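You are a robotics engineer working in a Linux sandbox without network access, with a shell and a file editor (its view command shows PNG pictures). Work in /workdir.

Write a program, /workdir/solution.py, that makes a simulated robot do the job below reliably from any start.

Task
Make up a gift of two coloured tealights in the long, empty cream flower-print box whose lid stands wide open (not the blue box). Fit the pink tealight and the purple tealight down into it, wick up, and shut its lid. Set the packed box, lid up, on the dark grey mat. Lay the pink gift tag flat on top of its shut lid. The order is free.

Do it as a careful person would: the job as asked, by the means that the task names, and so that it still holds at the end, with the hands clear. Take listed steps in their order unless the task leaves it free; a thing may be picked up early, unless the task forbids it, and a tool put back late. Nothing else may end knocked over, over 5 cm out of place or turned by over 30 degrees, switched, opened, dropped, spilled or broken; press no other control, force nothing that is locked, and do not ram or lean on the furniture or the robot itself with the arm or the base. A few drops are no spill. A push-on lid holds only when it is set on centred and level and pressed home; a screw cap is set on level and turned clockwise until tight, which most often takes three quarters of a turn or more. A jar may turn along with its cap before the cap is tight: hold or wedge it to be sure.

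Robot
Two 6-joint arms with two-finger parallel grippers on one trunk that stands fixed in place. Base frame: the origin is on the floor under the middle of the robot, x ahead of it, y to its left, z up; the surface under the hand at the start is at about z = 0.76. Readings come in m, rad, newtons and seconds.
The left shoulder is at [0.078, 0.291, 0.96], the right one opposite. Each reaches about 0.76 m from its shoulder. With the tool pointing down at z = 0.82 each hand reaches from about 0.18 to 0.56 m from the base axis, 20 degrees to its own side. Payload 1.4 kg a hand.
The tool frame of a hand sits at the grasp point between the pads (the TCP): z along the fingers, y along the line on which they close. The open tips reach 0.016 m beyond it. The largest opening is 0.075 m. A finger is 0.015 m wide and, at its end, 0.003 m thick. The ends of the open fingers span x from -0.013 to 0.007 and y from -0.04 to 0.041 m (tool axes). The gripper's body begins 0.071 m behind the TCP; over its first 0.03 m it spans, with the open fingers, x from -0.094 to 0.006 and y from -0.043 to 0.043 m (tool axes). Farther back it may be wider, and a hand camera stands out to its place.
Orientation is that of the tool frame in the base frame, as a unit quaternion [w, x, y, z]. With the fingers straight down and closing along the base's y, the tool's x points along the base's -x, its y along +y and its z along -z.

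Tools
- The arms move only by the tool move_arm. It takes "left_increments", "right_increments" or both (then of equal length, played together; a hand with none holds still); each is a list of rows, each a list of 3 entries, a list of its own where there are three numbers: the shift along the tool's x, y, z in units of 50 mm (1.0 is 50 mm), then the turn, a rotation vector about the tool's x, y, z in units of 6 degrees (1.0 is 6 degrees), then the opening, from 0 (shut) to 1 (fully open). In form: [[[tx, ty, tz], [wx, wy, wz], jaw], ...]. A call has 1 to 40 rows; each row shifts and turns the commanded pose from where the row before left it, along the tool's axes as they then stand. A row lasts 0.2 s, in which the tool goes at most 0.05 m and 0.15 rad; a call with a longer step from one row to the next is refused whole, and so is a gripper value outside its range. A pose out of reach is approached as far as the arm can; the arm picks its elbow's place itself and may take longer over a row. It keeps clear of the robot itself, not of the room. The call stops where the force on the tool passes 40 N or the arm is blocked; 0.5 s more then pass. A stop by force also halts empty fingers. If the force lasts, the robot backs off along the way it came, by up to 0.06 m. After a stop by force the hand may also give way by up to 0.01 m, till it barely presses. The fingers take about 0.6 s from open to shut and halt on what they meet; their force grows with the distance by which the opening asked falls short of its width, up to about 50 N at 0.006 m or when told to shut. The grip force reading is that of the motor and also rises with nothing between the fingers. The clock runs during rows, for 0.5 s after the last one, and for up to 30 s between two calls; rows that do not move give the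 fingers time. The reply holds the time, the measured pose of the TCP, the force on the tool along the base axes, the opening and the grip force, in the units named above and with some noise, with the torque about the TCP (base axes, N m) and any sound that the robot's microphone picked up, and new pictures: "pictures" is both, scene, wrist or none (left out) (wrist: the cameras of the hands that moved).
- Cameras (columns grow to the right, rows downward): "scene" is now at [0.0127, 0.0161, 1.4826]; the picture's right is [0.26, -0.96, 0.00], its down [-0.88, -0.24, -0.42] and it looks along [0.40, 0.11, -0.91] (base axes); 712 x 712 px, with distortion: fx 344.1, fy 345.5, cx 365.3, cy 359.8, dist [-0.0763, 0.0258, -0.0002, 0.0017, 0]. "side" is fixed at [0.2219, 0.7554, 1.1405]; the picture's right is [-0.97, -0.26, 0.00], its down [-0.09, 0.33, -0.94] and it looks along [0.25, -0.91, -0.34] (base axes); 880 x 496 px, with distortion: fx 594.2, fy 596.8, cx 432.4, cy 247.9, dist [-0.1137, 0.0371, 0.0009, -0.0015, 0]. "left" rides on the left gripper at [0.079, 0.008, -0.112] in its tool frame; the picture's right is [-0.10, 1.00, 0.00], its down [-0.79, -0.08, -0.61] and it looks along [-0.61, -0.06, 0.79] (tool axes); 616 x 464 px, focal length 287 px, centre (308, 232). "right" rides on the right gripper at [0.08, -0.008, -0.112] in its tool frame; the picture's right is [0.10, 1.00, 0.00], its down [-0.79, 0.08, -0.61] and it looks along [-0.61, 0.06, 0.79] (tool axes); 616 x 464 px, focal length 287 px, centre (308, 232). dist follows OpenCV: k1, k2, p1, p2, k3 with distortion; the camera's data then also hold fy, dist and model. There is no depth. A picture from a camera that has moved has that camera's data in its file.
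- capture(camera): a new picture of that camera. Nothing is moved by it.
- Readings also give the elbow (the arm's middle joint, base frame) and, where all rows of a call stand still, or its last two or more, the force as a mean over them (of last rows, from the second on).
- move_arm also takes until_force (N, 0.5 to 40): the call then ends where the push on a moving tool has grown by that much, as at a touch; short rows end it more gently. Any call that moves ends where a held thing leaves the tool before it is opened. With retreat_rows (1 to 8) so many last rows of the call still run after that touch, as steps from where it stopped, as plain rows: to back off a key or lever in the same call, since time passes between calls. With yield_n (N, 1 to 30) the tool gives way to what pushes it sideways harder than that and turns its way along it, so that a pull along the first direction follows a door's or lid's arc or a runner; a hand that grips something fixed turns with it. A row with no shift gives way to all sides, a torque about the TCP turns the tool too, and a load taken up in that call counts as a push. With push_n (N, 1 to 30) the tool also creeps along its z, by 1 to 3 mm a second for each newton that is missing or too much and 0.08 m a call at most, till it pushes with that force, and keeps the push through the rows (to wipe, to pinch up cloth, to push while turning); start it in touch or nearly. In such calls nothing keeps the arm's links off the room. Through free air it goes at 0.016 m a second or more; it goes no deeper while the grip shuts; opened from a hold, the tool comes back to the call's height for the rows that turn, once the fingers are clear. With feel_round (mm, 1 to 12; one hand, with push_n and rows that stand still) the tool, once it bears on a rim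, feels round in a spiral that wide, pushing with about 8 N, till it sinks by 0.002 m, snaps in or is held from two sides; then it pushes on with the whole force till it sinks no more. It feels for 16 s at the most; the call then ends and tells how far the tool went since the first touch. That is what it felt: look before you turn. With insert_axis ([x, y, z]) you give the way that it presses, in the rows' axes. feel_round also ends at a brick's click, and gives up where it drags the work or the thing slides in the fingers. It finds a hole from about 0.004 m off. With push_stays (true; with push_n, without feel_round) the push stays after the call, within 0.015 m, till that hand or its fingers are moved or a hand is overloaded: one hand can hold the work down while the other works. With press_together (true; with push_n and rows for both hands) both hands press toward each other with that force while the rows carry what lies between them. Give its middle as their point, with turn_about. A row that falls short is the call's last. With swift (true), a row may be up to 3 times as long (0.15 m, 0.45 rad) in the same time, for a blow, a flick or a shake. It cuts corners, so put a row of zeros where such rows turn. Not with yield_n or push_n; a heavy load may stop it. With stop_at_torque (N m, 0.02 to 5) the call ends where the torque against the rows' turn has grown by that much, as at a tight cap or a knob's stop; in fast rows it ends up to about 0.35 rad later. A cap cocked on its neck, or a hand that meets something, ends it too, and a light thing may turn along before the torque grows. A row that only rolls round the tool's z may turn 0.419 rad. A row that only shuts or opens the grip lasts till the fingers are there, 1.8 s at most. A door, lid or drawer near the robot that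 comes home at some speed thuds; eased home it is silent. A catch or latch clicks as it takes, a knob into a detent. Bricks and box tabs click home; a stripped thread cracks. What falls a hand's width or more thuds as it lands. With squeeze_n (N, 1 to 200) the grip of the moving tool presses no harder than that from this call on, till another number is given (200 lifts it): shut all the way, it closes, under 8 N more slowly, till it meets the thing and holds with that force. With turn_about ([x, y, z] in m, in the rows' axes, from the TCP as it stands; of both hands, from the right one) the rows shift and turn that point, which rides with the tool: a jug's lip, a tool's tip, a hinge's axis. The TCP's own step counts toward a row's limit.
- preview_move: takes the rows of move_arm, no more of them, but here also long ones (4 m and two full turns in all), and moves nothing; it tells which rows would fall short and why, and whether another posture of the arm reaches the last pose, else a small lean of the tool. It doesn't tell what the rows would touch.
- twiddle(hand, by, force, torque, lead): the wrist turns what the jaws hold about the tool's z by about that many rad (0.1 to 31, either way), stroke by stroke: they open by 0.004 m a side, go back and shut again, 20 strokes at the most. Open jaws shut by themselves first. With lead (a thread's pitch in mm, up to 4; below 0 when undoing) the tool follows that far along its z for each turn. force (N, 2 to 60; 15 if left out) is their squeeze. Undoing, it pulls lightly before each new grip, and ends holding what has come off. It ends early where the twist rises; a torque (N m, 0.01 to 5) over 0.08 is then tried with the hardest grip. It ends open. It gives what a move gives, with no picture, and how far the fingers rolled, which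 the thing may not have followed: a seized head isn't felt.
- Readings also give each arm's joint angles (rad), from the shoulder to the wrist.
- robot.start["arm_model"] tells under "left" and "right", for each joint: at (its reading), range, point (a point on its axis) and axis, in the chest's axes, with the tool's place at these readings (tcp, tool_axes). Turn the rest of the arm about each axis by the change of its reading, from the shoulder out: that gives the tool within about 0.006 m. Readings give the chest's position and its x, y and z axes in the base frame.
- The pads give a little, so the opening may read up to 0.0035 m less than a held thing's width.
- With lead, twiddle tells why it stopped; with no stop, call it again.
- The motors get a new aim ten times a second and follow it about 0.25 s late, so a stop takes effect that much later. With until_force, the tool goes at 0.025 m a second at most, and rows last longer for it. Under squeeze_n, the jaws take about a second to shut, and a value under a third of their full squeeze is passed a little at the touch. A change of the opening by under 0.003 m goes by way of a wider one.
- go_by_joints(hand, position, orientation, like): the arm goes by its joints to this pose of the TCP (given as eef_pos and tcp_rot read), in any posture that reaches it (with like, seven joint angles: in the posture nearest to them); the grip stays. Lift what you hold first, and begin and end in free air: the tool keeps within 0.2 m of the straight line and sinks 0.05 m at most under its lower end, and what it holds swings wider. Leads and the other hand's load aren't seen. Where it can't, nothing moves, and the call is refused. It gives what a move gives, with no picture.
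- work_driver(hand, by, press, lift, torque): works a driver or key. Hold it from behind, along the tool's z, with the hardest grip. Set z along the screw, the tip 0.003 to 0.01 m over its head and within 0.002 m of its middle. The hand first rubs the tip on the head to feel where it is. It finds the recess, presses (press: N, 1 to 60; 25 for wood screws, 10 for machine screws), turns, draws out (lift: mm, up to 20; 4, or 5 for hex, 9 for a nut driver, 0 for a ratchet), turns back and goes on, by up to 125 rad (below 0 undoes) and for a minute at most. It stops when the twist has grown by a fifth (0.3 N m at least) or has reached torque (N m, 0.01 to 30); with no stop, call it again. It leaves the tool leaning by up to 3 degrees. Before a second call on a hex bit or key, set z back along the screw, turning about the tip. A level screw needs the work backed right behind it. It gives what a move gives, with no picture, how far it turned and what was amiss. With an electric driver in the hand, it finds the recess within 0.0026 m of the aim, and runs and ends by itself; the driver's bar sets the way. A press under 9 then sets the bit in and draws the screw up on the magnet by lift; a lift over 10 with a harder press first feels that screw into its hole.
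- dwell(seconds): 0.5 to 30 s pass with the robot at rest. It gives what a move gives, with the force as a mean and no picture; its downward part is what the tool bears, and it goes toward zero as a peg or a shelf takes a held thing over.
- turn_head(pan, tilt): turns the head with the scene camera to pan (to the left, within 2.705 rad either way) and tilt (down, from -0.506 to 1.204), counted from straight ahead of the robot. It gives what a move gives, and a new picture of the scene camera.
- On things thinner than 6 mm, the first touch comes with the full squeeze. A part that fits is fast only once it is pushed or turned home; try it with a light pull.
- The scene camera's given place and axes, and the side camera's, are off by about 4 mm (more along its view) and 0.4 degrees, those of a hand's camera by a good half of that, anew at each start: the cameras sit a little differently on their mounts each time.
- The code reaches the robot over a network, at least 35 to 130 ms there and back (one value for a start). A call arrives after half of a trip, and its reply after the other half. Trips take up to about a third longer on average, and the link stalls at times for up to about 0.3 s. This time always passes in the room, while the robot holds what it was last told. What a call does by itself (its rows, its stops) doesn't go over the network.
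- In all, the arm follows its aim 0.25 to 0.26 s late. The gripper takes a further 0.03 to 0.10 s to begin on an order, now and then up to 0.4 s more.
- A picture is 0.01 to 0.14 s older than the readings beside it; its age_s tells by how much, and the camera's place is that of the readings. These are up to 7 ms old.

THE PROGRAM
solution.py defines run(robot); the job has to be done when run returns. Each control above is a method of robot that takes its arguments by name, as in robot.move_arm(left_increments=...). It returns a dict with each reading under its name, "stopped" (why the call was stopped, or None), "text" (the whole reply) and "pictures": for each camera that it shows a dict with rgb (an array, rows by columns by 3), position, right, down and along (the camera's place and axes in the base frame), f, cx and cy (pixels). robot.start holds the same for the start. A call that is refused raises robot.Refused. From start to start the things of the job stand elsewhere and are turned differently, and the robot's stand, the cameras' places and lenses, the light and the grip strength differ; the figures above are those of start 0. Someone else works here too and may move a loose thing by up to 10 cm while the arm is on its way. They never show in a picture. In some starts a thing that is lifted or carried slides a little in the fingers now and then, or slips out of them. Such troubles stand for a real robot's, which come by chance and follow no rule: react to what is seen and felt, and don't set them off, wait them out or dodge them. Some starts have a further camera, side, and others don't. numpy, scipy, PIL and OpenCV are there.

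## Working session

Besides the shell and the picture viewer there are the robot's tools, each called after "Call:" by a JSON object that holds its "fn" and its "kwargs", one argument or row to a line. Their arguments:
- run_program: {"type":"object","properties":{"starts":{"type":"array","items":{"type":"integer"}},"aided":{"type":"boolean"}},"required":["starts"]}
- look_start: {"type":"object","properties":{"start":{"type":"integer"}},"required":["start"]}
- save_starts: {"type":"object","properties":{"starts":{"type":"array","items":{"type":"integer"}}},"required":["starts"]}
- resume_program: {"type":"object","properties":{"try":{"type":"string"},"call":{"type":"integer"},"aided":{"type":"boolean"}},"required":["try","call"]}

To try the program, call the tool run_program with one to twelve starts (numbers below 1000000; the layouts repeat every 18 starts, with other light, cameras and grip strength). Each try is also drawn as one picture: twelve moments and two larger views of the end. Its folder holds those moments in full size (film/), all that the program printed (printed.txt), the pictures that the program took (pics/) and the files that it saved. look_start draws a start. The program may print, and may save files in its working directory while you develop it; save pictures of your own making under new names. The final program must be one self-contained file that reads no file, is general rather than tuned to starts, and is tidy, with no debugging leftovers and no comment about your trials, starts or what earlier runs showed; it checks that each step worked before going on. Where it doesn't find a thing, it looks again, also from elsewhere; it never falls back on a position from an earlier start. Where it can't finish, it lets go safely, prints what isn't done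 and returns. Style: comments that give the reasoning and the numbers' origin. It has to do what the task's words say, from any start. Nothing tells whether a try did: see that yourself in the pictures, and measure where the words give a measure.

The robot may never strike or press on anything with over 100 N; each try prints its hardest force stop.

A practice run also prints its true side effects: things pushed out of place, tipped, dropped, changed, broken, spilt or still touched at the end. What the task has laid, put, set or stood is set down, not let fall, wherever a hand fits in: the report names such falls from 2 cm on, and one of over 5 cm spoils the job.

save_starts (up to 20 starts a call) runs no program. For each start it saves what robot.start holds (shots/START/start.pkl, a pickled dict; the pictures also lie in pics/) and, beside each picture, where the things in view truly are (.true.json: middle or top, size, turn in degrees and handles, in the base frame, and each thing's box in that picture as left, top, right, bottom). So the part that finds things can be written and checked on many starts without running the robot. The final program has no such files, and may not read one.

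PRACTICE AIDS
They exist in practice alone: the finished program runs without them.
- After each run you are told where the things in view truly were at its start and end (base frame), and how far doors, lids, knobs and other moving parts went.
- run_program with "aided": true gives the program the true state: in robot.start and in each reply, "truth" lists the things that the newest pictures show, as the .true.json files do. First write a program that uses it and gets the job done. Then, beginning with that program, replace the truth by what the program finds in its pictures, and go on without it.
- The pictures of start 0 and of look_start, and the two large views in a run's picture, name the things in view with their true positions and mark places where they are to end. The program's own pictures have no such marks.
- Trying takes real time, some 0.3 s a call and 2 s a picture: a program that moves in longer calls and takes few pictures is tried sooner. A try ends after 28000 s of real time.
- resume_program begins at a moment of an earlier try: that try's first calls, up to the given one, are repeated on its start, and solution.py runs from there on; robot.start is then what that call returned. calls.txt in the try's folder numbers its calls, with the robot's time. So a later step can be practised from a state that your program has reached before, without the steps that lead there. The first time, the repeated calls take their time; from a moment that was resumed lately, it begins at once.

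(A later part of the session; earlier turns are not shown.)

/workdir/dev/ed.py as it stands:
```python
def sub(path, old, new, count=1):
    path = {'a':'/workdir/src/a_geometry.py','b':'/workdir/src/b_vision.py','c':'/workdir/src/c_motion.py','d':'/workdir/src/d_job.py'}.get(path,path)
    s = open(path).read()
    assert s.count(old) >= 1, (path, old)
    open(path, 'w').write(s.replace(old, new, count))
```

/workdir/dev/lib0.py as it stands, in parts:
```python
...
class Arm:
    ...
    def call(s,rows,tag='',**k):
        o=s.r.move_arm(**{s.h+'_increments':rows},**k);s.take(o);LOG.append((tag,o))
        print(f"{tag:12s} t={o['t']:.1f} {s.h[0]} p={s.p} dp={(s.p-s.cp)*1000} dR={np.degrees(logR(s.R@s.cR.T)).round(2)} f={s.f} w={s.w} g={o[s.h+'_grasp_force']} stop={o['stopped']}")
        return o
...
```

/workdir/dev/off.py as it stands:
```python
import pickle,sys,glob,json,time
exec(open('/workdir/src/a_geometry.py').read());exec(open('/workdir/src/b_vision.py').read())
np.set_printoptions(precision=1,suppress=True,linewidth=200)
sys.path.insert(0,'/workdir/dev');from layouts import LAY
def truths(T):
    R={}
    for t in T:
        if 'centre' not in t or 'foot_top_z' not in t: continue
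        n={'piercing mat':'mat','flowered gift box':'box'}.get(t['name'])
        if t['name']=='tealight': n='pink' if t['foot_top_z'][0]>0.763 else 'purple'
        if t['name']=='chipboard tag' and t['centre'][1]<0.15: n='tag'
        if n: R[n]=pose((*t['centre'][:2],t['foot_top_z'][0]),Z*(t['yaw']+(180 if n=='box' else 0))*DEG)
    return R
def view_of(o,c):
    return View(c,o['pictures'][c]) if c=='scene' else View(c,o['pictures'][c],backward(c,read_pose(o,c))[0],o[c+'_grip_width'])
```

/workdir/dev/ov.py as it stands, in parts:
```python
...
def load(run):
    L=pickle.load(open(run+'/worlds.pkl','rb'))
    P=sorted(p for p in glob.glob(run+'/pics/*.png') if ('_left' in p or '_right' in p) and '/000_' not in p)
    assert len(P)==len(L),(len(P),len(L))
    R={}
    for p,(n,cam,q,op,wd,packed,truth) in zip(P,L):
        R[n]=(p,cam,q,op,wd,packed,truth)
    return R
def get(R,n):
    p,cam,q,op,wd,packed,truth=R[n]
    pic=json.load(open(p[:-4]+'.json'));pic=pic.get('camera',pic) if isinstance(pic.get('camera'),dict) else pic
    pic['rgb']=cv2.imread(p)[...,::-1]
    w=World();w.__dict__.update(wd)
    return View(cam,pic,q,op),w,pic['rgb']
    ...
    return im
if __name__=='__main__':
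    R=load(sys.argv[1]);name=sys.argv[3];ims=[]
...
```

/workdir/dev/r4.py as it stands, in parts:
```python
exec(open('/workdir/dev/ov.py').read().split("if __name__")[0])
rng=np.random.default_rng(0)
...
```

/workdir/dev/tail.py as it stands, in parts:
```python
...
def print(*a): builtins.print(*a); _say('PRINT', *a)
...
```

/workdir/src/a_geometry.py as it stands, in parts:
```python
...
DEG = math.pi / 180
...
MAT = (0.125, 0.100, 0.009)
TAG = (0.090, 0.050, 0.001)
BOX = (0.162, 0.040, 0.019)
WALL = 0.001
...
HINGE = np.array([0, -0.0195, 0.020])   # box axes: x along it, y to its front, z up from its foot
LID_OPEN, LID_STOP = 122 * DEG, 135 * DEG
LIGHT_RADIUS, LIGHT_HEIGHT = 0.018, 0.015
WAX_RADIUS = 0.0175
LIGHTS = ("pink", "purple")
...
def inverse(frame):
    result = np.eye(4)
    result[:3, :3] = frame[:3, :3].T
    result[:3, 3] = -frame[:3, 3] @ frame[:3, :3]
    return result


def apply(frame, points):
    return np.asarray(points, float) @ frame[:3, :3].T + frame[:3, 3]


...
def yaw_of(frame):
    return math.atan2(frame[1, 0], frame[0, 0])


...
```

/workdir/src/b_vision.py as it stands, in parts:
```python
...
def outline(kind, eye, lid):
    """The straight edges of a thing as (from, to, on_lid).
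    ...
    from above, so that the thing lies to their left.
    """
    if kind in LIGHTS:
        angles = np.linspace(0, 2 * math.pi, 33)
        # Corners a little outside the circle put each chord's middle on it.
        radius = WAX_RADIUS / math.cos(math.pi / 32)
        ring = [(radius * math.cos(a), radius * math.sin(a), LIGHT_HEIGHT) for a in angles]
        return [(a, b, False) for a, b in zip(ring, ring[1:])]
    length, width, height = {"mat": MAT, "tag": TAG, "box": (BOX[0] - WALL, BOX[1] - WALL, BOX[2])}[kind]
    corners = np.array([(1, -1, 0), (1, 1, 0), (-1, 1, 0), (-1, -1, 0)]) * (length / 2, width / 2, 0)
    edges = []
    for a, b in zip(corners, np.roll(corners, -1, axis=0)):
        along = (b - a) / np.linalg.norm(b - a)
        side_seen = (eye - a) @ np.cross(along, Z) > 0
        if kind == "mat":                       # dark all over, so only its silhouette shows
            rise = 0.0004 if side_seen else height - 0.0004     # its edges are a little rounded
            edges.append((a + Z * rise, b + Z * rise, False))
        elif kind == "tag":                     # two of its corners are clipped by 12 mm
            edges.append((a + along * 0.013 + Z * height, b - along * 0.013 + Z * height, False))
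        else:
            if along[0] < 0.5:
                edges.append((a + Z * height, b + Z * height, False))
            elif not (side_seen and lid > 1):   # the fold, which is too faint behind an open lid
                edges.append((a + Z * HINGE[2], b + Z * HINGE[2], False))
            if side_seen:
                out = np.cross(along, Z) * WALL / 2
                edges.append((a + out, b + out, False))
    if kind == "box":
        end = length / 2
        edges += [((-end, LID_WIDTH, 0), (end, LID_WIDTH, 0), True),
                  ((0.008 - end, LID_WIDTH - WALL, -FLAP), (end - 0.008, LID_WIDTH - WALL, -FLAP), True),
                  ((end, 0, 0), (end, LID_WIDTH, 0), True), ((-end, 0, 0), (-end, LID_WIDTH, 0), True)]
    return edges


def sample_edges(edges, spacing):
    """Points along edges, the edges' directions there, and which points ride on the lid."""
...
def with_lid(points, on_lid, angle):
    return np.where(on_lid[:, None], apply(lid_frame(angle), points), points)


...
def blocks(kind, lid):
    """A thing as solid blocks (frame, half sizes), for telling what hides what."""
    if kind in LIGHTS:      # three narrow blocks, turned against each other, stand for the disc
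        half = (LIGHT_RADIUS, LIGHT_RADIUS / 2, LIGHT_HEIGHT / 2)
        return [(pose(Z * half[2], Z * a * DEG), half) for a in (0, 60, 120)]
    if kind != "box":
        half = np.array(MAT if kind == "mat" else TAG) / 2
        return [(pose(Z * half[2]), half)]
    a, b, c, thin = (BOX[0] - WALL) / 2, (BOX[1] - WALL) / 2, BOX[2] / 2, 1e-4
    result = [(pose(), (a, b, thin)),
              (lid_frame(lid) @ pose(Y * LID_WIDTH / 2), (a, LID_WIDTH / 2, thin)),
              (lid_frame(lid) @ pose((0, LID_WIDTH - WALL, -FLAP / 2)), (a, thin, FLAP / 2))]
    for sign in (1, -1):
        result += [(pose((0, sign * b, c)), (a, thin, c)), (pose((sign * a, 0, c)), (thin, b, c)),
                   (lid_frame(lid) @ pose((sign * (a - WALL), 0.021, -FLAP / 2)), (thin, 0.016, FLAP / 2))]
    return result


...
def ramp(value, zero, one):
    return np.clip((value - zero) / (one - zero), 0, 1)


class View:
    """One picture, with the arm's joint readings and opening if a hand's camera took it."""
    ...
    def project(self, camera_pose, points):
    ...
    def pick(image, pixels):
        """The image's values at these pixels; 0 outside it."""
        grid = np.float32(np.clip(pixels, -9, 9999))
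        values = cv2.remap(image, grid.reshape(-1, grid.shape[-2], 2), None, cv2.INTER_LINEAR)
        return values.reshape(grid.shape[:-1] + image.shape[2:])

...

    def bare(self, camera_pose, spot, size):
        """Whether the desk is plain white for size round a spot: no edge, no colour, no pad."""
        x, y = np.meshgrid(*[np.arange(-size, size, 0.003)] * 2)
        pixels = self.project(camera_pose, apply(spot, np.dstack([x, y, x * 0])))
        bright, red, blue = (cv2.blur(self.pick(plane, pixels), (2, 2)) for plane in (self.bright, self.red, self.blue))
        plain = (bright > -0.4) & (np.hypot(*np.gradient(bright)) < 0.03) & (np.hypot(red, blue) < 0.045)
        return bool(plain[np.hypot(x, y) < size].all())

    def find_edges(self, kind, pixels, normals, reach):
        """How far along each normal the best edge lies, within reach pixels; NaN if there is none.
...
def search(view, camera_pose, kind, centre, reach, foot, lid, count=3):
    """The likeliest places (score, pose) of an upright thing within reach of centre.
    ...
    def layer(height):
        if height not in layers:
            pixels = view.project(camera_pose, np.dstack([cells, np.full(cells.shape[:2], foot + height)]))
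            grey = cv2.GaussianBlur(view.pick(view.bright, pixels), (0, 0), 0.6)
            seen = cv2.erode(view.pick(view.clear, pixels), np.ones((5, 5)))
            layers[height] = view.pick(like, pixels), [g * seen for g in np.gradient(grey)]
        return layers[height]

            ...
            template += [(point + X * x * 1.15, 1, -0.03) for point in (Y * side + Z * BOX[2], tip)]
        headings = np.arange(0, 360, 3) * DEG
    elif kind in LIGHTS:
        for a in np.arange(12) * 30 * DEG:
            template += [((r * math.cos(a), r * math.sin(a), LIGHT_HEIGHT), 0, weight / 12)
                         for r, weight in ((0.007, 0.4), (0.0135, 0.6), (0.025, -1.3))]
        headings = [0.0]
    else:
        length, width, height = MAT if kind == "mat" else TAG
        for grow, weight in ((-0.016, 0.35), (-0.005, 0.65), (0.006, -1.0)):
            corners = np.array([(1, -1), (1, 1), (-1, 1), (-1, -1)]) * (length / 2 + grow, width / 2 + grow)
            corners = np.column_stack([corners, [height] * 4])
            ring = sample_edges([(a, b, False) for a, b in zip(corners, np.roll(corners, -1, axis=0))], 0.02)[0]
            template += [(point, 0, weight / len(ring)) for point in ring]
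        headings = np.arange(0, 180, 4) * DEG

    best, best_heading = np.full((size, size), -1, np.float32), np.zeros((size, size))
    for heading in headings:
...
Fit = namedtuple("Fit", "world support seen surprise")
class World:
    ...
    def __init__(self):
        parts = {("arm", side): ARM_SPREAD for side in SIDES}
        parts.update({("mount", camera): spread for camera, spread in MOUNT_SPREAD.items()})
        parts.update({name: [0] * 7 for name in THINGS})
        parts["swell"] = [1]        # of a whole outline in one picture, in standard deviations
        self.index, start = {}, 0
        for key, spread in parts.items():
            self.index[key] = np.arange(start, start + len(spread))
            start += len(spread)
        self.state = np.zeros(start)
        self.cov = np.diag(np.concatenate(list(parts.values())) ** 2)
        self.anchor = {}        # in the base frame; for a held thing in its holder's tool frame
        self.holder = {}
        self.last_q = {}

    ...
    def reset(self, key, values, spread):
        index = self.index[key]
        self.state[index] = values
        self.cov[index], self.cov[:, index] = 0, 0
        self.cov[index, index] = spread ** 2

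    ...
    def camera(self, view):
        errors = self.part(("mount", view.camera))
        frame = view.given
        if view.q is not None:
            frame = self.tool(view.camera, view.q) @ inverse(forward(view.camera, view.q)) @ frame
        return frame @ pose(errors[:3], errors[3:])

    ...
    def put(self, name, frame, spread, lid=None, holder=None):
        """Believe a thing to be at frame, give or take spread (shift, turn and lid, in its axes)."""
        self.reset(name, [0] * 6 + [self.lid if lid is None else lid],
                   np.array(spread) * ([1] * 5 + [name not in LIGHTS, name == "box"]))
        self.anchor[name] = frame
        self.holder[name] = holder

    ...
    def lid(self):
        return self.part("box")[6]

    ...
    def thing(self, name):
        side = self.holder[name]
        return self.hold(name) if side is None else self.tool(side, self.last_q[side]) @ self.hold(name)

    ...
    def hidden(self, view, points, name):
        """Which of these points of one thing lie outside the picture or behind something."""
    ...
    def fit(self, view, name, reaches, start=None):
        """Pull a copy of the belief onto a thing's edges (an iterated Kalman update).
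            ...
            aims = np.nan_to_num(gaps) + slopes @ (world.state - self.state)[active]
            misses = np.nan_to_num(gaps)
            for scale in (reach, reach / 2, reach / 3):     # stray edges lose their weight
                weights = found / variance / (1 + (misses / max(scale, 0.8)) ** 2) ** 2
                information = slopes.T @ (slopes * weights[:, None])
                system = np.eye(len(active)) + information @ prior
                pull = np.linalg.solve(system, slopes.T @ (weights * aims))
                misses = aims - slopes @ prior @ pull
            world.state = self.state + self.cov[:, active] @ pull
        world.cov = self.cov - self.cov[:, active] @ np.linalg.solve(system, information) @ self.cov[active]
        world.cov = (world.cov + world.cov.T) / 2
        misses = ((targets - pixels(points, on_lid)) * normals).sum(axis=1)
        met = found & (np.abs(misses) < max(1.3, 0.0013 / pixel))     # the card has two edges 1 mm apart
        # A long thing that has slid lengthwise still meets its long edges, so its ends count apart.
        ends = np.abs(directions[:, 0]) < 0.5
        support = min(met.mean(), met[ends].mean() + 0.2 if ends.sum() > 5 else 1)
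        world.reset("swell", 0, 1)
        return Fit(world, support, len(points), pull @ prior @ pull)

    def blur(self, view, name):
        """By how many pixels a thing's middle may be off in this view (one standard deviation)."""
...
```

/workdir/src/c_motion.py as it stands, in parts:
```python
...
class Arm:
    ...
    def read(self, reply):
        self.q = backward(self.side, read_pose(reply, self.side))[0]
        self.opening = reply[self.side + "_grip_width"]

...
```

View /workdir/runs/022_start4/film.png

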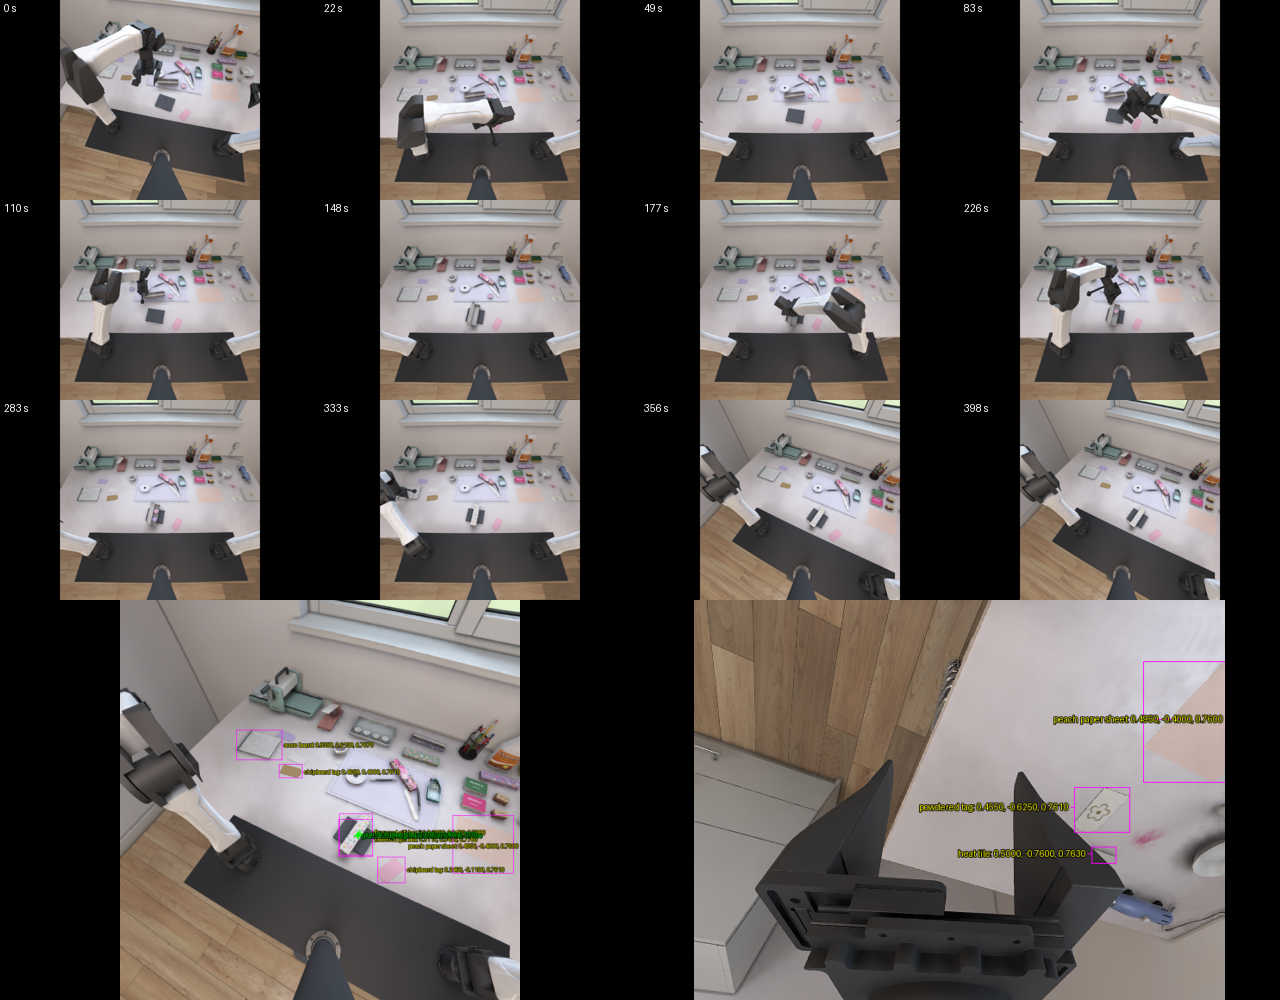

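```bash
cd /workdir && cat > dev/ov5.py <<'EOF'
# ov5.py out name run:call[:lid] ... overlay at the TRUE-ish lid angle
exec(open('/workdir/dev/ov.py').read().split("if __name__")[0])
name=sys.argv[2];ims=[]
k=float(os.environ.get('K',2));x0,y0,x1,y1=map(int,os.environ.get('CROP','100,0,520,300').split(','))
for a in sys.argv[3:]:
    run,n,*lid=a.split(':');R=load(glob.glob('runs/'+run)[0]);view,w,rgb=get(R,int(n))
    if lid: w.put('box',w.thing('box'),[0.002,0.002,0.0007,0.005,0.005,0.02,0.001],float(lid[0])*DEG)
    f=w.fit(view,name,(6,4,3,2.5));w=f.world
    M=np.float32([[k,0,-k*x0+(k-1)/2],[0,k,-k*y0+(k-1)/2]])
    im=cv2.warpAffine(np.ascontiguousarray(rgb[...,::-1]),M,(int((x1-x0)*k),int((y1-y0)*k)),flags=cv2.INTER_CUBIC)
    im=np.uint8(255*(im/255.)**0.75)
    eye=apply(inverse(w.thing(name)),w.camera(view)[:3,3])
    p,d,l=sample_edges(outline(name,eye,w.lid),0.004)
    px=lambda p:view.project(w.camera(view),apply(w.thing(name),with_lid(p,l,w.lid)))
    h=w.hidden(view,apply(w.thing(name),with_lid(p,l,w.lid)),name)
    here=px(p);t=px(p+d*1e-4)-here;nn=t[:,::-1]*(1,-1)/np.linalg.norm(t,axis=1)[:,None]
    g=view.find_edges(name,here,nn,2.5)
    for (u,v),hh,gg in zip(here@M[:,:2].T+M[:,2],h,g):
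        cv2.circle(im,(int(round(u)),int(round(v))),1 if hh else 2,(255,0,0) if hh else (0,255,0) if abs(gg)<2 else (0,0,255),-1)
    cv2.putText(im,f"{a} {f.support:.2f} lid {w.lid/DEG:.0f}",(3,14),0,0.5,(0,255,255),1);ims.append(im)
cols=int(os.environ.get('COLS',2))
while len(ims)%cols: ims.append(ims[0]*0)
cv2.imwrite(sys.argv[1],np.vstack([np.hstack(ims[i:i+cols]) for i in range(0,len(ims),cols)]))
EOF
grep "fit.* box" runs/022_start4/out.txt | awk '{print $2,$3,$5,$0}' | sed 's/fit.*lid/lid/' | cut -c1-40 | sed -n '14,34p' | paste - - -; awk '/== shut_lid/{c++} c>=1' runs/022_start0/out.txt | grep -v " mat " | cut -c1-180 | sed -n '1,8p;18,75p'; python3 dev/ov5.py v/m.png box 022_start4:93 022_start4:93:135 022_start4:102:0 022_start4:102:124
```

```text
47 right 0.88/69       lid 124 truth-est	53 right 0.91/78       lid 124 truth-est	55 right 0.97/102       lid 125 truth-es
57 right 0.94/115       lid 125 truth-es	64 right 0.78/192       lid 134 truth-es	66 scene 0.80/245       lid 135 truth-es
79 left 0.94/165       lid 136 truth-est	81 left 0.99/142       lid 135 truth-est	89 right 0.88/165       lid 138 truth-es
91 scene 0.87/245       lid 146 truth-es	93 left 0.61/161       lid 146 truth-est	93 left 0.65/161       lid 147 truth-est
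95 scene 0.87/245       lid 149 truth-es	97 left 0.66/151       lid 146 truth-est	102 left 0.53/143       lid -4 truth-est
102 left 0.78/139       lid 4 truth-est 	102 left 0.65/176       lid 31 truth-est	102 left 0.62/157       lid 44 truth-est
102 left 0.63/139       lid 59 truth-est	102 left 0.71/115       lid 74 truth-est	102 left 0.61/140       lid 94 truth-est
== shut_lid [] call 84 t=260
   85 line l to [306.8 202.4 864.7] err [-0.5  1.5 -2.6] rot [0.2 0.5 0.3] f [1.8, -0.1, 0.2] w 0.075
      fit 86 left box 0.81/141 s0 d [-0. -0.  0.] at [308.6 180.4 768.3] tilt 0.0 yaw -179.0 lid 135 truth-est [ 3.4 -1.4  0.7] tilt 0
   87 line l to [306.8 202.4 864.8] err [0.  0.6 1. ] rot [0.2 0.2 0.1] f [1.0, -0.8, -1.3] w 0.075
   88 line l to [306.8 202.4 818.8] err [ 0.9 -0.7  0.4] rot [-0.  -0.3 -0.4] f [0.3, 0.2, 1.8] w 0.075
   !! 89 click None
   89 line l to [308.  135.4 801.8] err [ 1.3 -0.3  3.7] rot [-0.1 -0.1  0.1] f [-0.4, -0.8, 4.5] w 0.075
   90 line l to [307.9 135.4 861.8] err [0.2 0.1 0. ] rot [-0.2 -0.2  0.1] f [-0.8, 1.2, -3.1] w 0.075
      fit 91 left box 0.57/155 s2 d [ 3.  -0.4  0. ] at [311.6 180.  768.4] tilt 0.3 yaw -178.9 lid 134 truth-est [ 0.4 -1.   0.6] tilt 0 BAD
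== survey [] call 91 t=281
   92 line l to [152.3 553.7 976. ] err [ 2.2  0.8 -0.3] rot [-0.2  0.2 -0. ] f [-0.3, 0.0, -2.0] w 0.075
      fit 93 scene mat* 0.97/80 s0 d [-0.  0.  0.] at [308.5 180.4 760.2] tilt 0.1 yaw 152.1 
      search box 0.72@0.443,0.583 0.68@0.642,-0.045 0.68@0.310,0.182
      fit 93 scene box 0.69/246 s1 d [-0.1  3.5 -0.4] at [445.8 590.7 762.1] tilt 1.7 yaw 89.0 lid -2 truth-est [-133.8 -411.7    6.9] tilt 0
      search tag 1.00@0.332,-0.182 0.72@0.647,-0.055 0.70@0.670,-0.033
      fit 93 scene tag* 1.00/44 s0 d [-0.  0.  0.] at [ 330.7 -181.   760. ] tilt 0.7 yaw 6.0 truth-est [2.3 1.  0. ] tilt 0
== set_box [] call 93 t=288
== take left box lean 15 at [-4.1  0.  22.5] call 93
   94 line l to [445.4 587.2 844.6] err [-1.  -0.7 -5. ] rot [-0.2  0.1 -0.1] f [-6.5, -2.9, -1.2] w 0.0634
      fit 95 left box 0.67/138 s5 d [ 3.2  4.1 -3.5] at [449.  594.8 758.6] tilt 0.9 yaw 89.8 lid -3 truth-est [-137.  -415.8   10.4] tilt 0
   96 line l to [448.8 590.9 803.1] err [-0.2  1.   2.2] rot [-0.1 -0.4  0.1] f [-0.8, 0.1, 0.7] w 0.0631
      fit 97 left box 0.68/136 s3 d [ 0.4  0.4 -0.4] at [449.4 595.2 758.2] tilt 0.6 yaw 89.9 lid -4 truth-est [-137.4 -416.2   10.8] tilt 0
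   98 line l to [449.2 591.3 802.6] err [-0.  -1.2  1.2] rot [ 0.   0.1 -0.2] f [-4.6, -2.9, 0.1] w 0.0631
   99 line l to [449.2 591.3 802.6] err [-0.2 -0.7 -0. ] rot [0.  0.2 0.1] f [-4.1, -3.9, 0.5] w 0.0631
   100 line l to [449.2 591.3 780.6] err [ 0.3 -0.9  7.2] rot [ 0.1  0.  -0.2] f [-1.4, -0.6, 4.7] w 0.0629
   101 grip (0,) -> 0.0 moved [-0.8  1.1  0.5] f [-2.6, -1.1, 4.3]
PRINT Looking afresh: the box is not between the fingers
   102 grip (0.012,) -> 0.0118 moved [-0.3  0.7  0.9] f [0.8, -0.2, 1.4]
== survey [] call 102 t=312
   103 line l to [152.3 553.7 976. ] err [ 2.2 -2.1 -6.5] rot [-0.1  0.1 -0. ] f [1.7, 3.6, 2.0] w 0.0118
      fit 104 scene mat* 0.79/112 s0 d [-0.  0.  0.] at [308.5 180.5 760.3] tilt 0.1 yaw 152.1 truth-est [ 3.5 -0.5 -0.3] tilt 0
      search box 0.69@0.315,0.185 0.66@0.655,-0.045 0.65@0.802,0.575
      fit 104 scene box 0.73/210 s0 d [-2.8 -2.6  0.1] at [307.7 179.6 769.1] tilt 0.8 yaw -178.8 lid -5 truth-est [ 4.3 -0.6 -0.1] tilt 0
      search tag 1.00@0.330,-0.180 0.71@0.647,-0.055 0.70@0.670,-0.033
      fit 104 scene tag* 1.00/44 s0 d [-0.  0.  0.] at [ 330.4 -180.9  759.7] tilt 0.7 yaw 5.9 truth-est [2.6 0.9 0.3] tilt 0
== lay_tag [] call 104 t=316
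== take right tag lean 0 at [-0.  0. 16.] call 104
   105 line r to [ 330.3 -180.7  835.7] err [-0.9  1.3 -0.1] rot [ 0.2  0.3 -0.4] f [-0.1, -1.2, 2.2] w 0.0658
      fit 106 right tag 1.00/44 s2 d [-0.1 -0.2 -0. ] at [ 330.4 -181.1  759.7] tilt 0.8 yaw 6.0 truth-est [2.6 1.1 0.3] tilt 0
   107 line r to [ 330.3 -180.9  797.7] err [ 0.8 -1.4 -0.7] rot [-0.1 -0.1  0.2] f [-1.7, 0.5, 2.8] w 0.0658
      fit 108 right tag 1.00/36 s3 d [-0.  -0.1  0.1] at [ 330.3 -181.2  759.7] tilt 0.7 yaw 6.0 truth-est [2.7 1.2 0.3] tilt 0
   109 line r to [ 330.2 -181.   797.7] err [-3.1 -0.8 -0.2] rot [-0.4  0.7  0.2] f [1.6, 1.3, -2.5] w 0.0658
   110 line r to [ 330.2 -181.   797.7] err [ 0.5 -1.1 -0.4] rot [-0.   0.   0.1] f [-0.5, -0.4, -1.1] w 0.0658
   111 line r to [ 330.2 -181.   771.7] err [0.8 0.8 5.8] rot [-0.  -0.2 -0.1] f [-1.2, -2.7, 7.8] w 0.0659
   112 grip (0,) -> 0.0493 moved [ 0.2  2.6 -0.6] f [1.3, -0.1, 7.0]
   113 line r to [ 330.2 -181.   809.7] err [ 0.9 -0.4 -0.8] rot [-0.2  0.  -0.3] f [-1.5, 0.3, -1.9] w 0.0493
      fit 114 right tag 1.00/19 s1 d [-0.3 -0.3 -0.2] at [ 329.4 -181.9  791.6] tilt 1.1 yaw 5.7 truth-est [ 3.6  1.9 -1.6] tilt 1
== put right tag call 114
   116 line r to [291.2 178.1 841.4] err [-0.5  1.1  3.4] rot [ 0.2 -0.3 -0. ] f [-1.2, -4.6, -0.8] w 0.0493
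      fit 117 right tag 1.00/19 s2 d [ 1.5 -0.2  2.4] at [293.9 179.5 829.9] tilt 2.1 yaw -179.2 truth-est [ 5.1 -1.5 -3.9] tilt 1
      fit 117 right box 1.00/35 s5 d [-0.8 -0.6  2.8] at [306.9 179.  772. ] tilt 0.3 yaw -178.5 lid -4 truth-est [ 5.1 -0.  -3. ] tilt 0
   118 line r to [289.1 178.4 816.8] err [-0.2 -0.3 -2. ] rot [-0.3  0.   0.3] f [-0.6, 0.3, 1.4] w 0.0493
      fit 119 right tag 1.00/19 s1 d [0.6 0.3 0.5] at [292.2 178.4 800.3] tilt 0.7 yaw -178.2 truth-est [ 2.8 -0.4 -3.3] tilt 1
      fit 119 right box 0.92/48 s2 d [ 1.2 -0.2 -1. ] at [308.1 178.9 771.1] tilt 1.6 yaw -178.5 lid -4 truth-est [ 3.9  0.1 -2.1] tilt 0
   120 line r to [289.2 178.6 804.2] err [ 0.3 -0.8  1.8] rot [-0.  -0.2  0.4] f [-1.2, -6.9, 1.4] w 0.0493
== release ['right'] call 120 t=356
   121 grip (0.062,) -> 0.0624 moved [0.3 1.  0.2] f [0.9, -0.7, 1.5]
   122 line r to [289.8 178.8 856. ] err [0.1 0.3 4.9] rot [ 0.6 -0.2  0. ] f [-4.6, -13.1, -1.5] w 0.0624
      fit 123 right box 0.58/106 s1 d [0.6 0.5 0.1] at [308.8 179.4 771.3] tilt 0.0 yaw -178.7 lid -2 truth-est [ 3.2 -0.4 -2.3] tilt 0 BAD
      fit 123 right box 0.58/106 s0 d [0.9 0.6 0.2] at [309.  179.5 771.3] tilt 0.0 yaw -178.7 lid -2 truth-est [ 3.  -0.5 -2.3] tilt 0 BAD
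PRINT Looking afresh: the box is not where it was
== survey [] call 123 t=360
   125 line r to [ 152.3 -553.7  976. ] err [ 1.3 -0.8  1.6] rot [-0.3  0.2  0.4] f [2.2, -4.1, 1.3] w 0.0624
      fit 126 scene mat* 0.99/81 s0 d [-0.  0.  0.] at [308.5 180.5 760.3] tilt 0.0 yaw 152.0 truth-est [ 3.5 -0.5 -0.3] tilt 0
      search box 0.68@0.642,-0.045 0.66@0.257,0.220 0.63@0.262,0.180
      fit 126 scene box 0.88/246 s0 d [-1.5  1.9 -0.2] at [648.5 -43.6 762.3] tilt 0.6 yaw 48.4 lid -2 truth-est [-336.5  222.6    6.7] tilt 0
```

View /workdir/v/m.png

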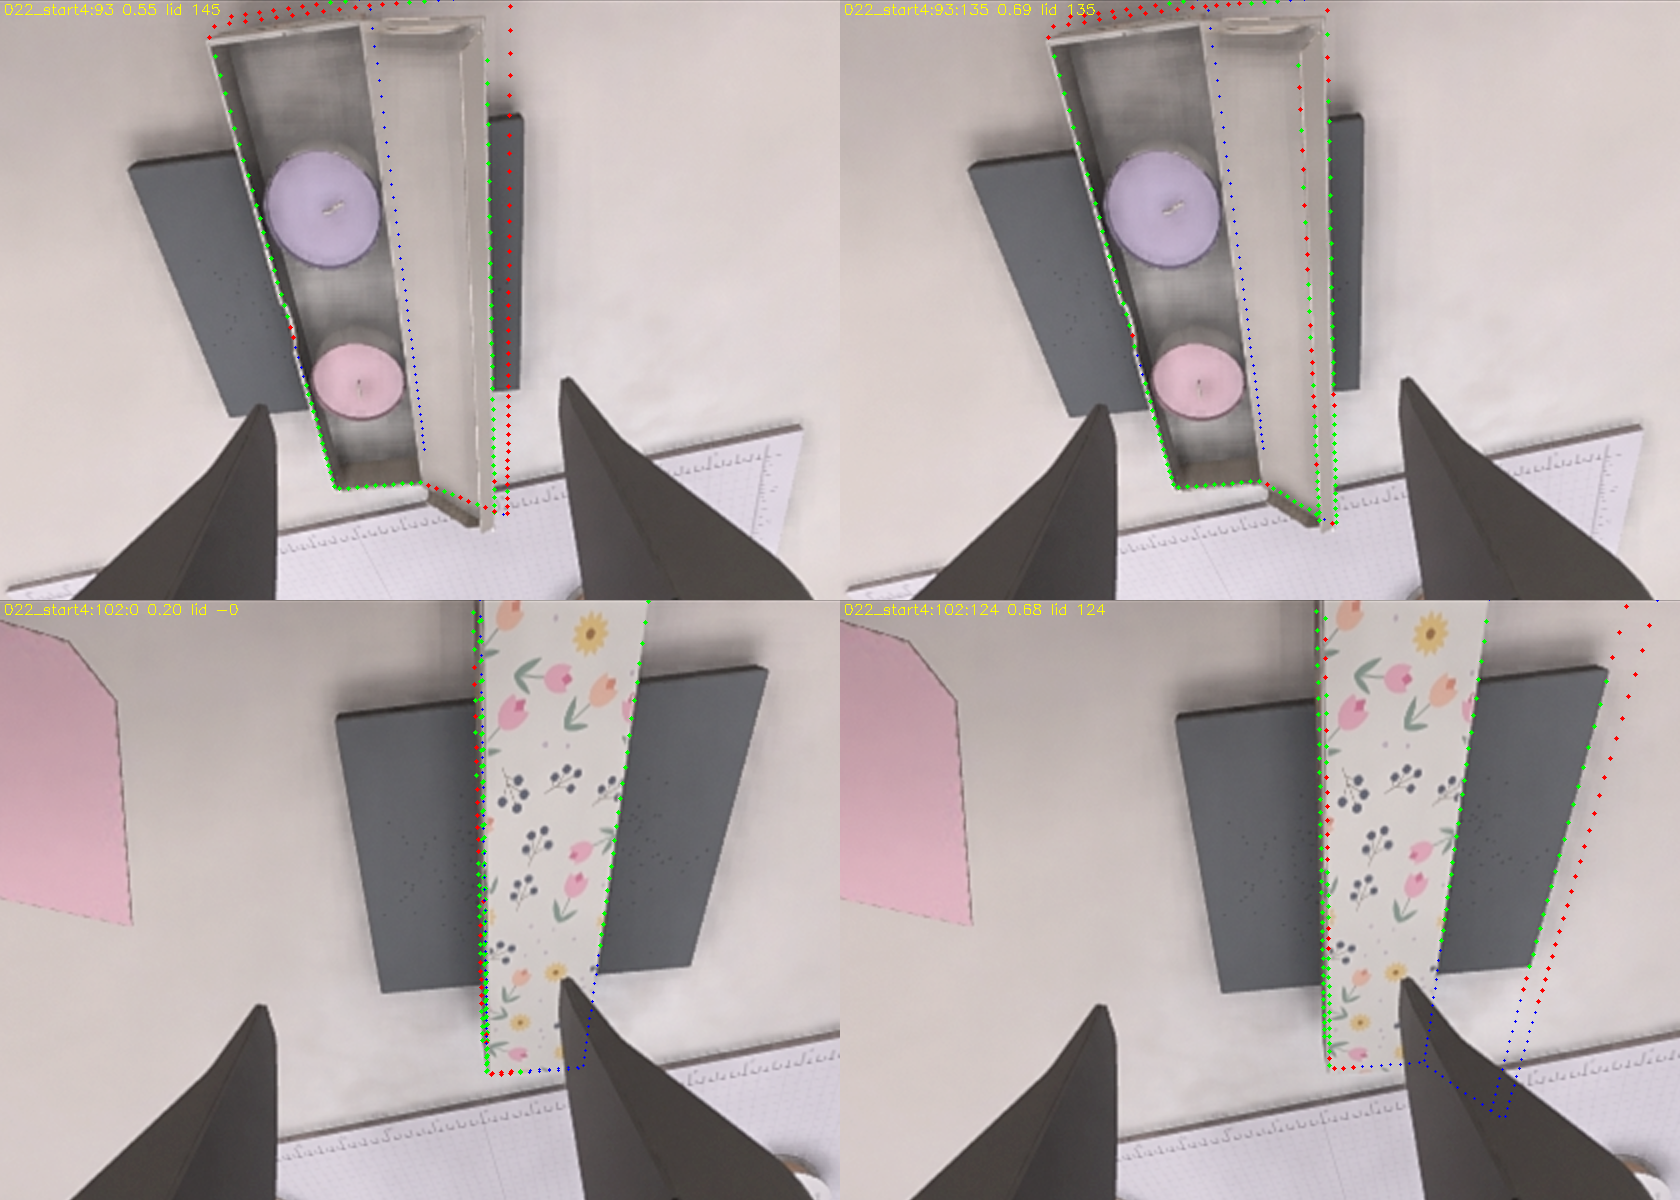

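```bash
cd /workdir && ls runs/022_start4/pics/*scene.png runs/022_start0/pics/*scene.png | tr '\n' ' '; cat > dev/s1.py <<'EOF'
exec(open('/workdir/dev/off.py').read())
def scene(p):
    pic=json.load(open(p[:-4]+'.json'));pic=pic.get('camera',pic) if isinstance(pic.get('camera'),dict) else pic
    pic['rgb']=cv2.imread(p)[...,::-1];return View('scene',pic)
if __name__=='__main__':
  rows=[]
  for p in sys.argv[1:]:
    v=scene(p);x,y=np.meshgrid(np.arange(0.85,0.15,-0.0025),np.arange(0.7,-0.3,-0.0025),indexing='ij')
    px=v.project(v.given,np.dstack([x,y,x*0+0.789]))
    rgb=v.pick(v.rgb,px);b,r,bl=(v.pick(q,px) for q in (v.bright,v.red,v.blue))
    bf=lambda a:cv2.blur(a,(7,7))
    sd=np.sqrt(np.maximum(bf(r*r)-bf(r)**2+bf(bl*bl)-bf(bl)**2,0))
    like=ramp(sd,0.015,0.03)*ramp(bf(b),-0.3,-0.15)*ramp(bf(bl),0.01,-0.01)
    g=lambda a:np.uint8(np.clip(np.dstack([a]*3),0,1)*255)
    rows.append(np.hstack([np.uint8(rgb[...,::-1]),g(sd/0.08),g(bf(bl)/0.2+0.5),g(like)]))
  cv2.imwrite('v/m.png',np.vstack(rows))
EOF
python3 dev/s1.py $(ls runs/022_start4/pics/*scene.png | sed -n '9p') $(ls runs/022_start0/pics/*scene.png | sed -n '7p;9p')
```

```text
runs/022_start0/pics/000_scene.png runs/022_start0/pics/005_scene.png runs/022_start0/pics/032_scene.png runs/022_start0/pics/056_scene.png runs/022_start0/pics/082_scene.png runs/022_start0/pics/109_scene.png runs/022_start0/pics/119_scene.png runs/022_start0/pics/131_scene.png runs/022_start0/pics/156_scene.png runs/022_start0/pics/157_scene.png runs/022_start4/pics/000_scene.png runs/022_start4/pics/005_scene.png runs/022_start4/pics/032_scene.png runs/022_start4/pics/059_scene.png runs/022_start4/pics/086_scene.png runs/022_start4/pics/115_scene.png runs/022_start4/pics/120_scene.png runs/022_start4/pics/130_scene.png runs/022_start4/pics/141_scene.png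 runs/022_start4/pics/145_scene.png runs/022_start4/pics/146_scene.png runs/022_start4/pics/158_scene.png runs/022_start4/pics/159_scene.png 
```

View /workdir/v/m.png

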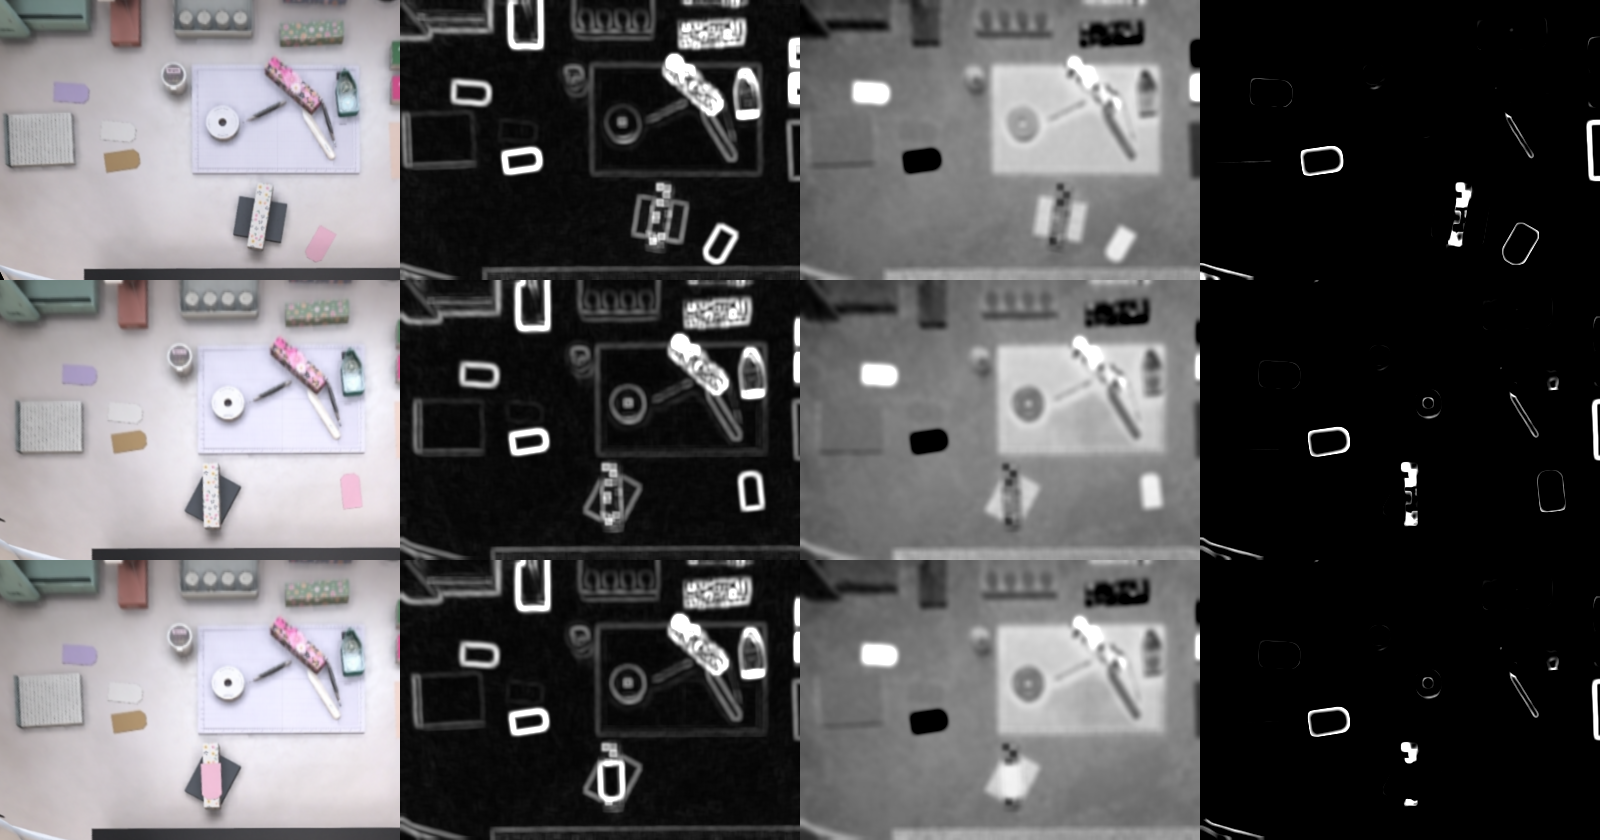

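```bash
cd /workdir && python3 - <<'EOF'
exec(open('/workdir/dev/ed.py').read())
sub('a','''LID_OPEN, LID_STOP = 122 * DEG, 135 * DEG
''','''LID_OPEN, LID_STOP = 122 * DEG, 135 * DEG
SHUT_BOX = (0.162, 0.040, 0.0205)
''')
sub('b','''    length, width, height = {"mat": MAT, "tag": TAG, "box": (BOX[0] - WALL, BOX[1] - WALL, BOX[2])}[kind]
''','''    rim = BOX[0] - WALL, BOX[1] - WALL, BOX[2]      # along the middle of the card
    length, width, height = {"mat": MAT, "tag": TAG, "box": rim if lid else SHUT_BOX}[kind]
''')
sub('b','''        else:
            if along[0] < 0.5:
                edges.append((a + Z * height, b + Z * height, False))
            elif not (side_seen and lid > 1):   # the fold, which is too faint behind an open lid
                edges.append((a + Z * HINGE[2], b + Z * HINGE[2], False))
            if side_seen:
                out = np.cross(along, Z) * WALL / 2
                edges.append((a + out, b + out, False))
    if kind == "box":
''','''        else:
            fold = lid > 0 and along[0] > 0.5
            if not (fold and side_seen):        # from behind, the fold is too faint
                rise = Z * (HINGE[2] if fold else height)
                edges.append((a + rise, b + rise, False))
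            if side_seen:
                out = np.cross(along, Z) * (BOX[1] - width) / 2
                edges.append((a + out, b + out, False))
    if kind == "box" and lid:
''')
sub('b','''    if kind != "box":
        half = np.array(MAT if kind == "mat" else TAG) / 2
''','''    if kind != "box":       # the tag counts as 5 mm thick, so that it hides what it lies on
        half = np.array(MAT if kind == "mat" else (*TAG[:2], 0.005)) / 2
''')
sub('b','''        self.state = np.zeros(start)
''','''        self.state = np.zeros(start)
        self.state[self.index["box"][6]] = LID_OPEN     # it is exactly 0 once the lid has caught
''')
sub('b','''        self.reset(name, [0] * 6 + [self.lid if lid is None else lid],
                   np.array(spread) * ([1] * 5 + [name not in LIGHTS, name == "box"]))
''','''        lid = self.lid if lid is None else lid
        free = [1] * 5 + [name not in LIGHTS, name == "box" and lid != 0]
        self.reset(name, [0] * 6 + [lid], np.array(spread) * free)
''')
sub('b','''            world.state = self.state + self.cov[:, active] @ pull
''','''            world.state = self.state + self.cov[:, active] @ pull
            world.state[self.index["box"][6]] = min(world.lid, LID_STOP)
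''')
sub('b','''        # A long thing that has slid lengthwise still meets its long edges, so its ends count apart.
        ends = np.abs(directions[:, 0]) < 0.5
        support = min(met.mean(), met[ends].mean() + 0.2 if ends.sum() > 5 else 1)
''','')
sub('b','Fit(world, support, len(points)','Fit(world, met.mean(), len(points)')
sub('b','''            layers[height] = view.pick(like, pixels), [g * seen for g in np.gradient(grey)]
''','''            colour = view.flowers(pixels, step) if kind == "box" and not lid else view.pick(like, pixels)
            layers[height] = colour, [g * seen for g in np.gradient(grey)]
''')
sub('b','''    if kind == "box":
        end, side, tip''','''    if kind == "box" and lid:
        end, side, tip''')
sub('b','''        length, width, height = MAT if kind == "mat" else TAG
''','''        length, width, height = {"mat": MAT, "tag": TAG, "box": SHUT_BOX}[kind]
''')
sub('b','''    def bare(self''','''    def flowers(self, pixels, step):
        """From 0 to 1, how well a grid of pixels step apart shows small spots on bright card."""
        window = (2 * round(0.008 / step) + 1,) * 2         # a flower is up to 12 mm across
        bright, colour = self.pick(self.bright, pixels), self.pick(np.hypot(self.red, self.blue), pixels)
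        ground = cv2.morphologyEx(bright, cv2.MORPH_CLOSE, np.ones(window))
        spots = cv2.morphologyEx(colour, cv2.MORPH_TOPHAT, np.ones(window)) * ramp(ground, -0.25, -0.15)
        return np.float32(ramp(cv2.blur(spots, window), 0.008, 0.02) * ramp(ground - bright, 0.6, 0.3)
                          * self.pick(self.clear, pixels))

    def bare(self''')
EOF
cat > dev/s2.py <<'EOF'
exec(open('/workdir/dev/s1.py').read().split("if __name__")[0])
rows=[]
for p in sys.argv[1:]:
    v=scene(p);x,y=np.meshgrid(np.arange(0.85,0.15,-0.0025),np.arange(0.7,-0.3,-0.0025),indexing='ij')
    px=v.project(v.given,np.dstack([x,y,x*0+0.789]))
    g=lambda a:np.uint8(np.clip(np.dstack([a]*3),0,1)*255)
    rows.append(np.vstack([np.uint8(v.pick(v.rgb,px)[...,::-1]),g(v.flowers(px,0.0025))]))
    print([f"{s:.2f}@{q[0,3]:.3f},{q[1,3]:.3f},{yaw_of(q)/DEG:.0f}" for s,q in search(v,v.given,'box',(0.42,0),0.62,0.769,0,4)])
cv2.imwrite('v/m.png',np.hstack(rows))
EOF
python3 dev/s2.py runs/022_start4/pics/141_scene.png runs/022_start4/pics/146_scene.png runs/022_start0/pics/119_scene.png runs/022_start0/pics/156_scene.png
```

```text
['0.85@0.147,0.618,76', '0.83@0.142,0.603,76', '0.81@0.145,0.610,76', '0.75@0.150,-0.580,104']
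['0.80@0.645,-0.028,48', '0.78@0.142,0.560,76', '0.76@0.145,0.573,76', '0.73@0.140,0.552,76']
['0.74@0.652,-0.043,48', '0.65@0.650,-0.050,48', '0.64@0.145,0.575,76', '0.64@0.655,-0.035,44']
['0.75@0.652,-0.043,48', '0.64@0.650,-0.050,48', '0.64@0.657,-0.035,44', '0.64@0.667,-0.025,44']
```

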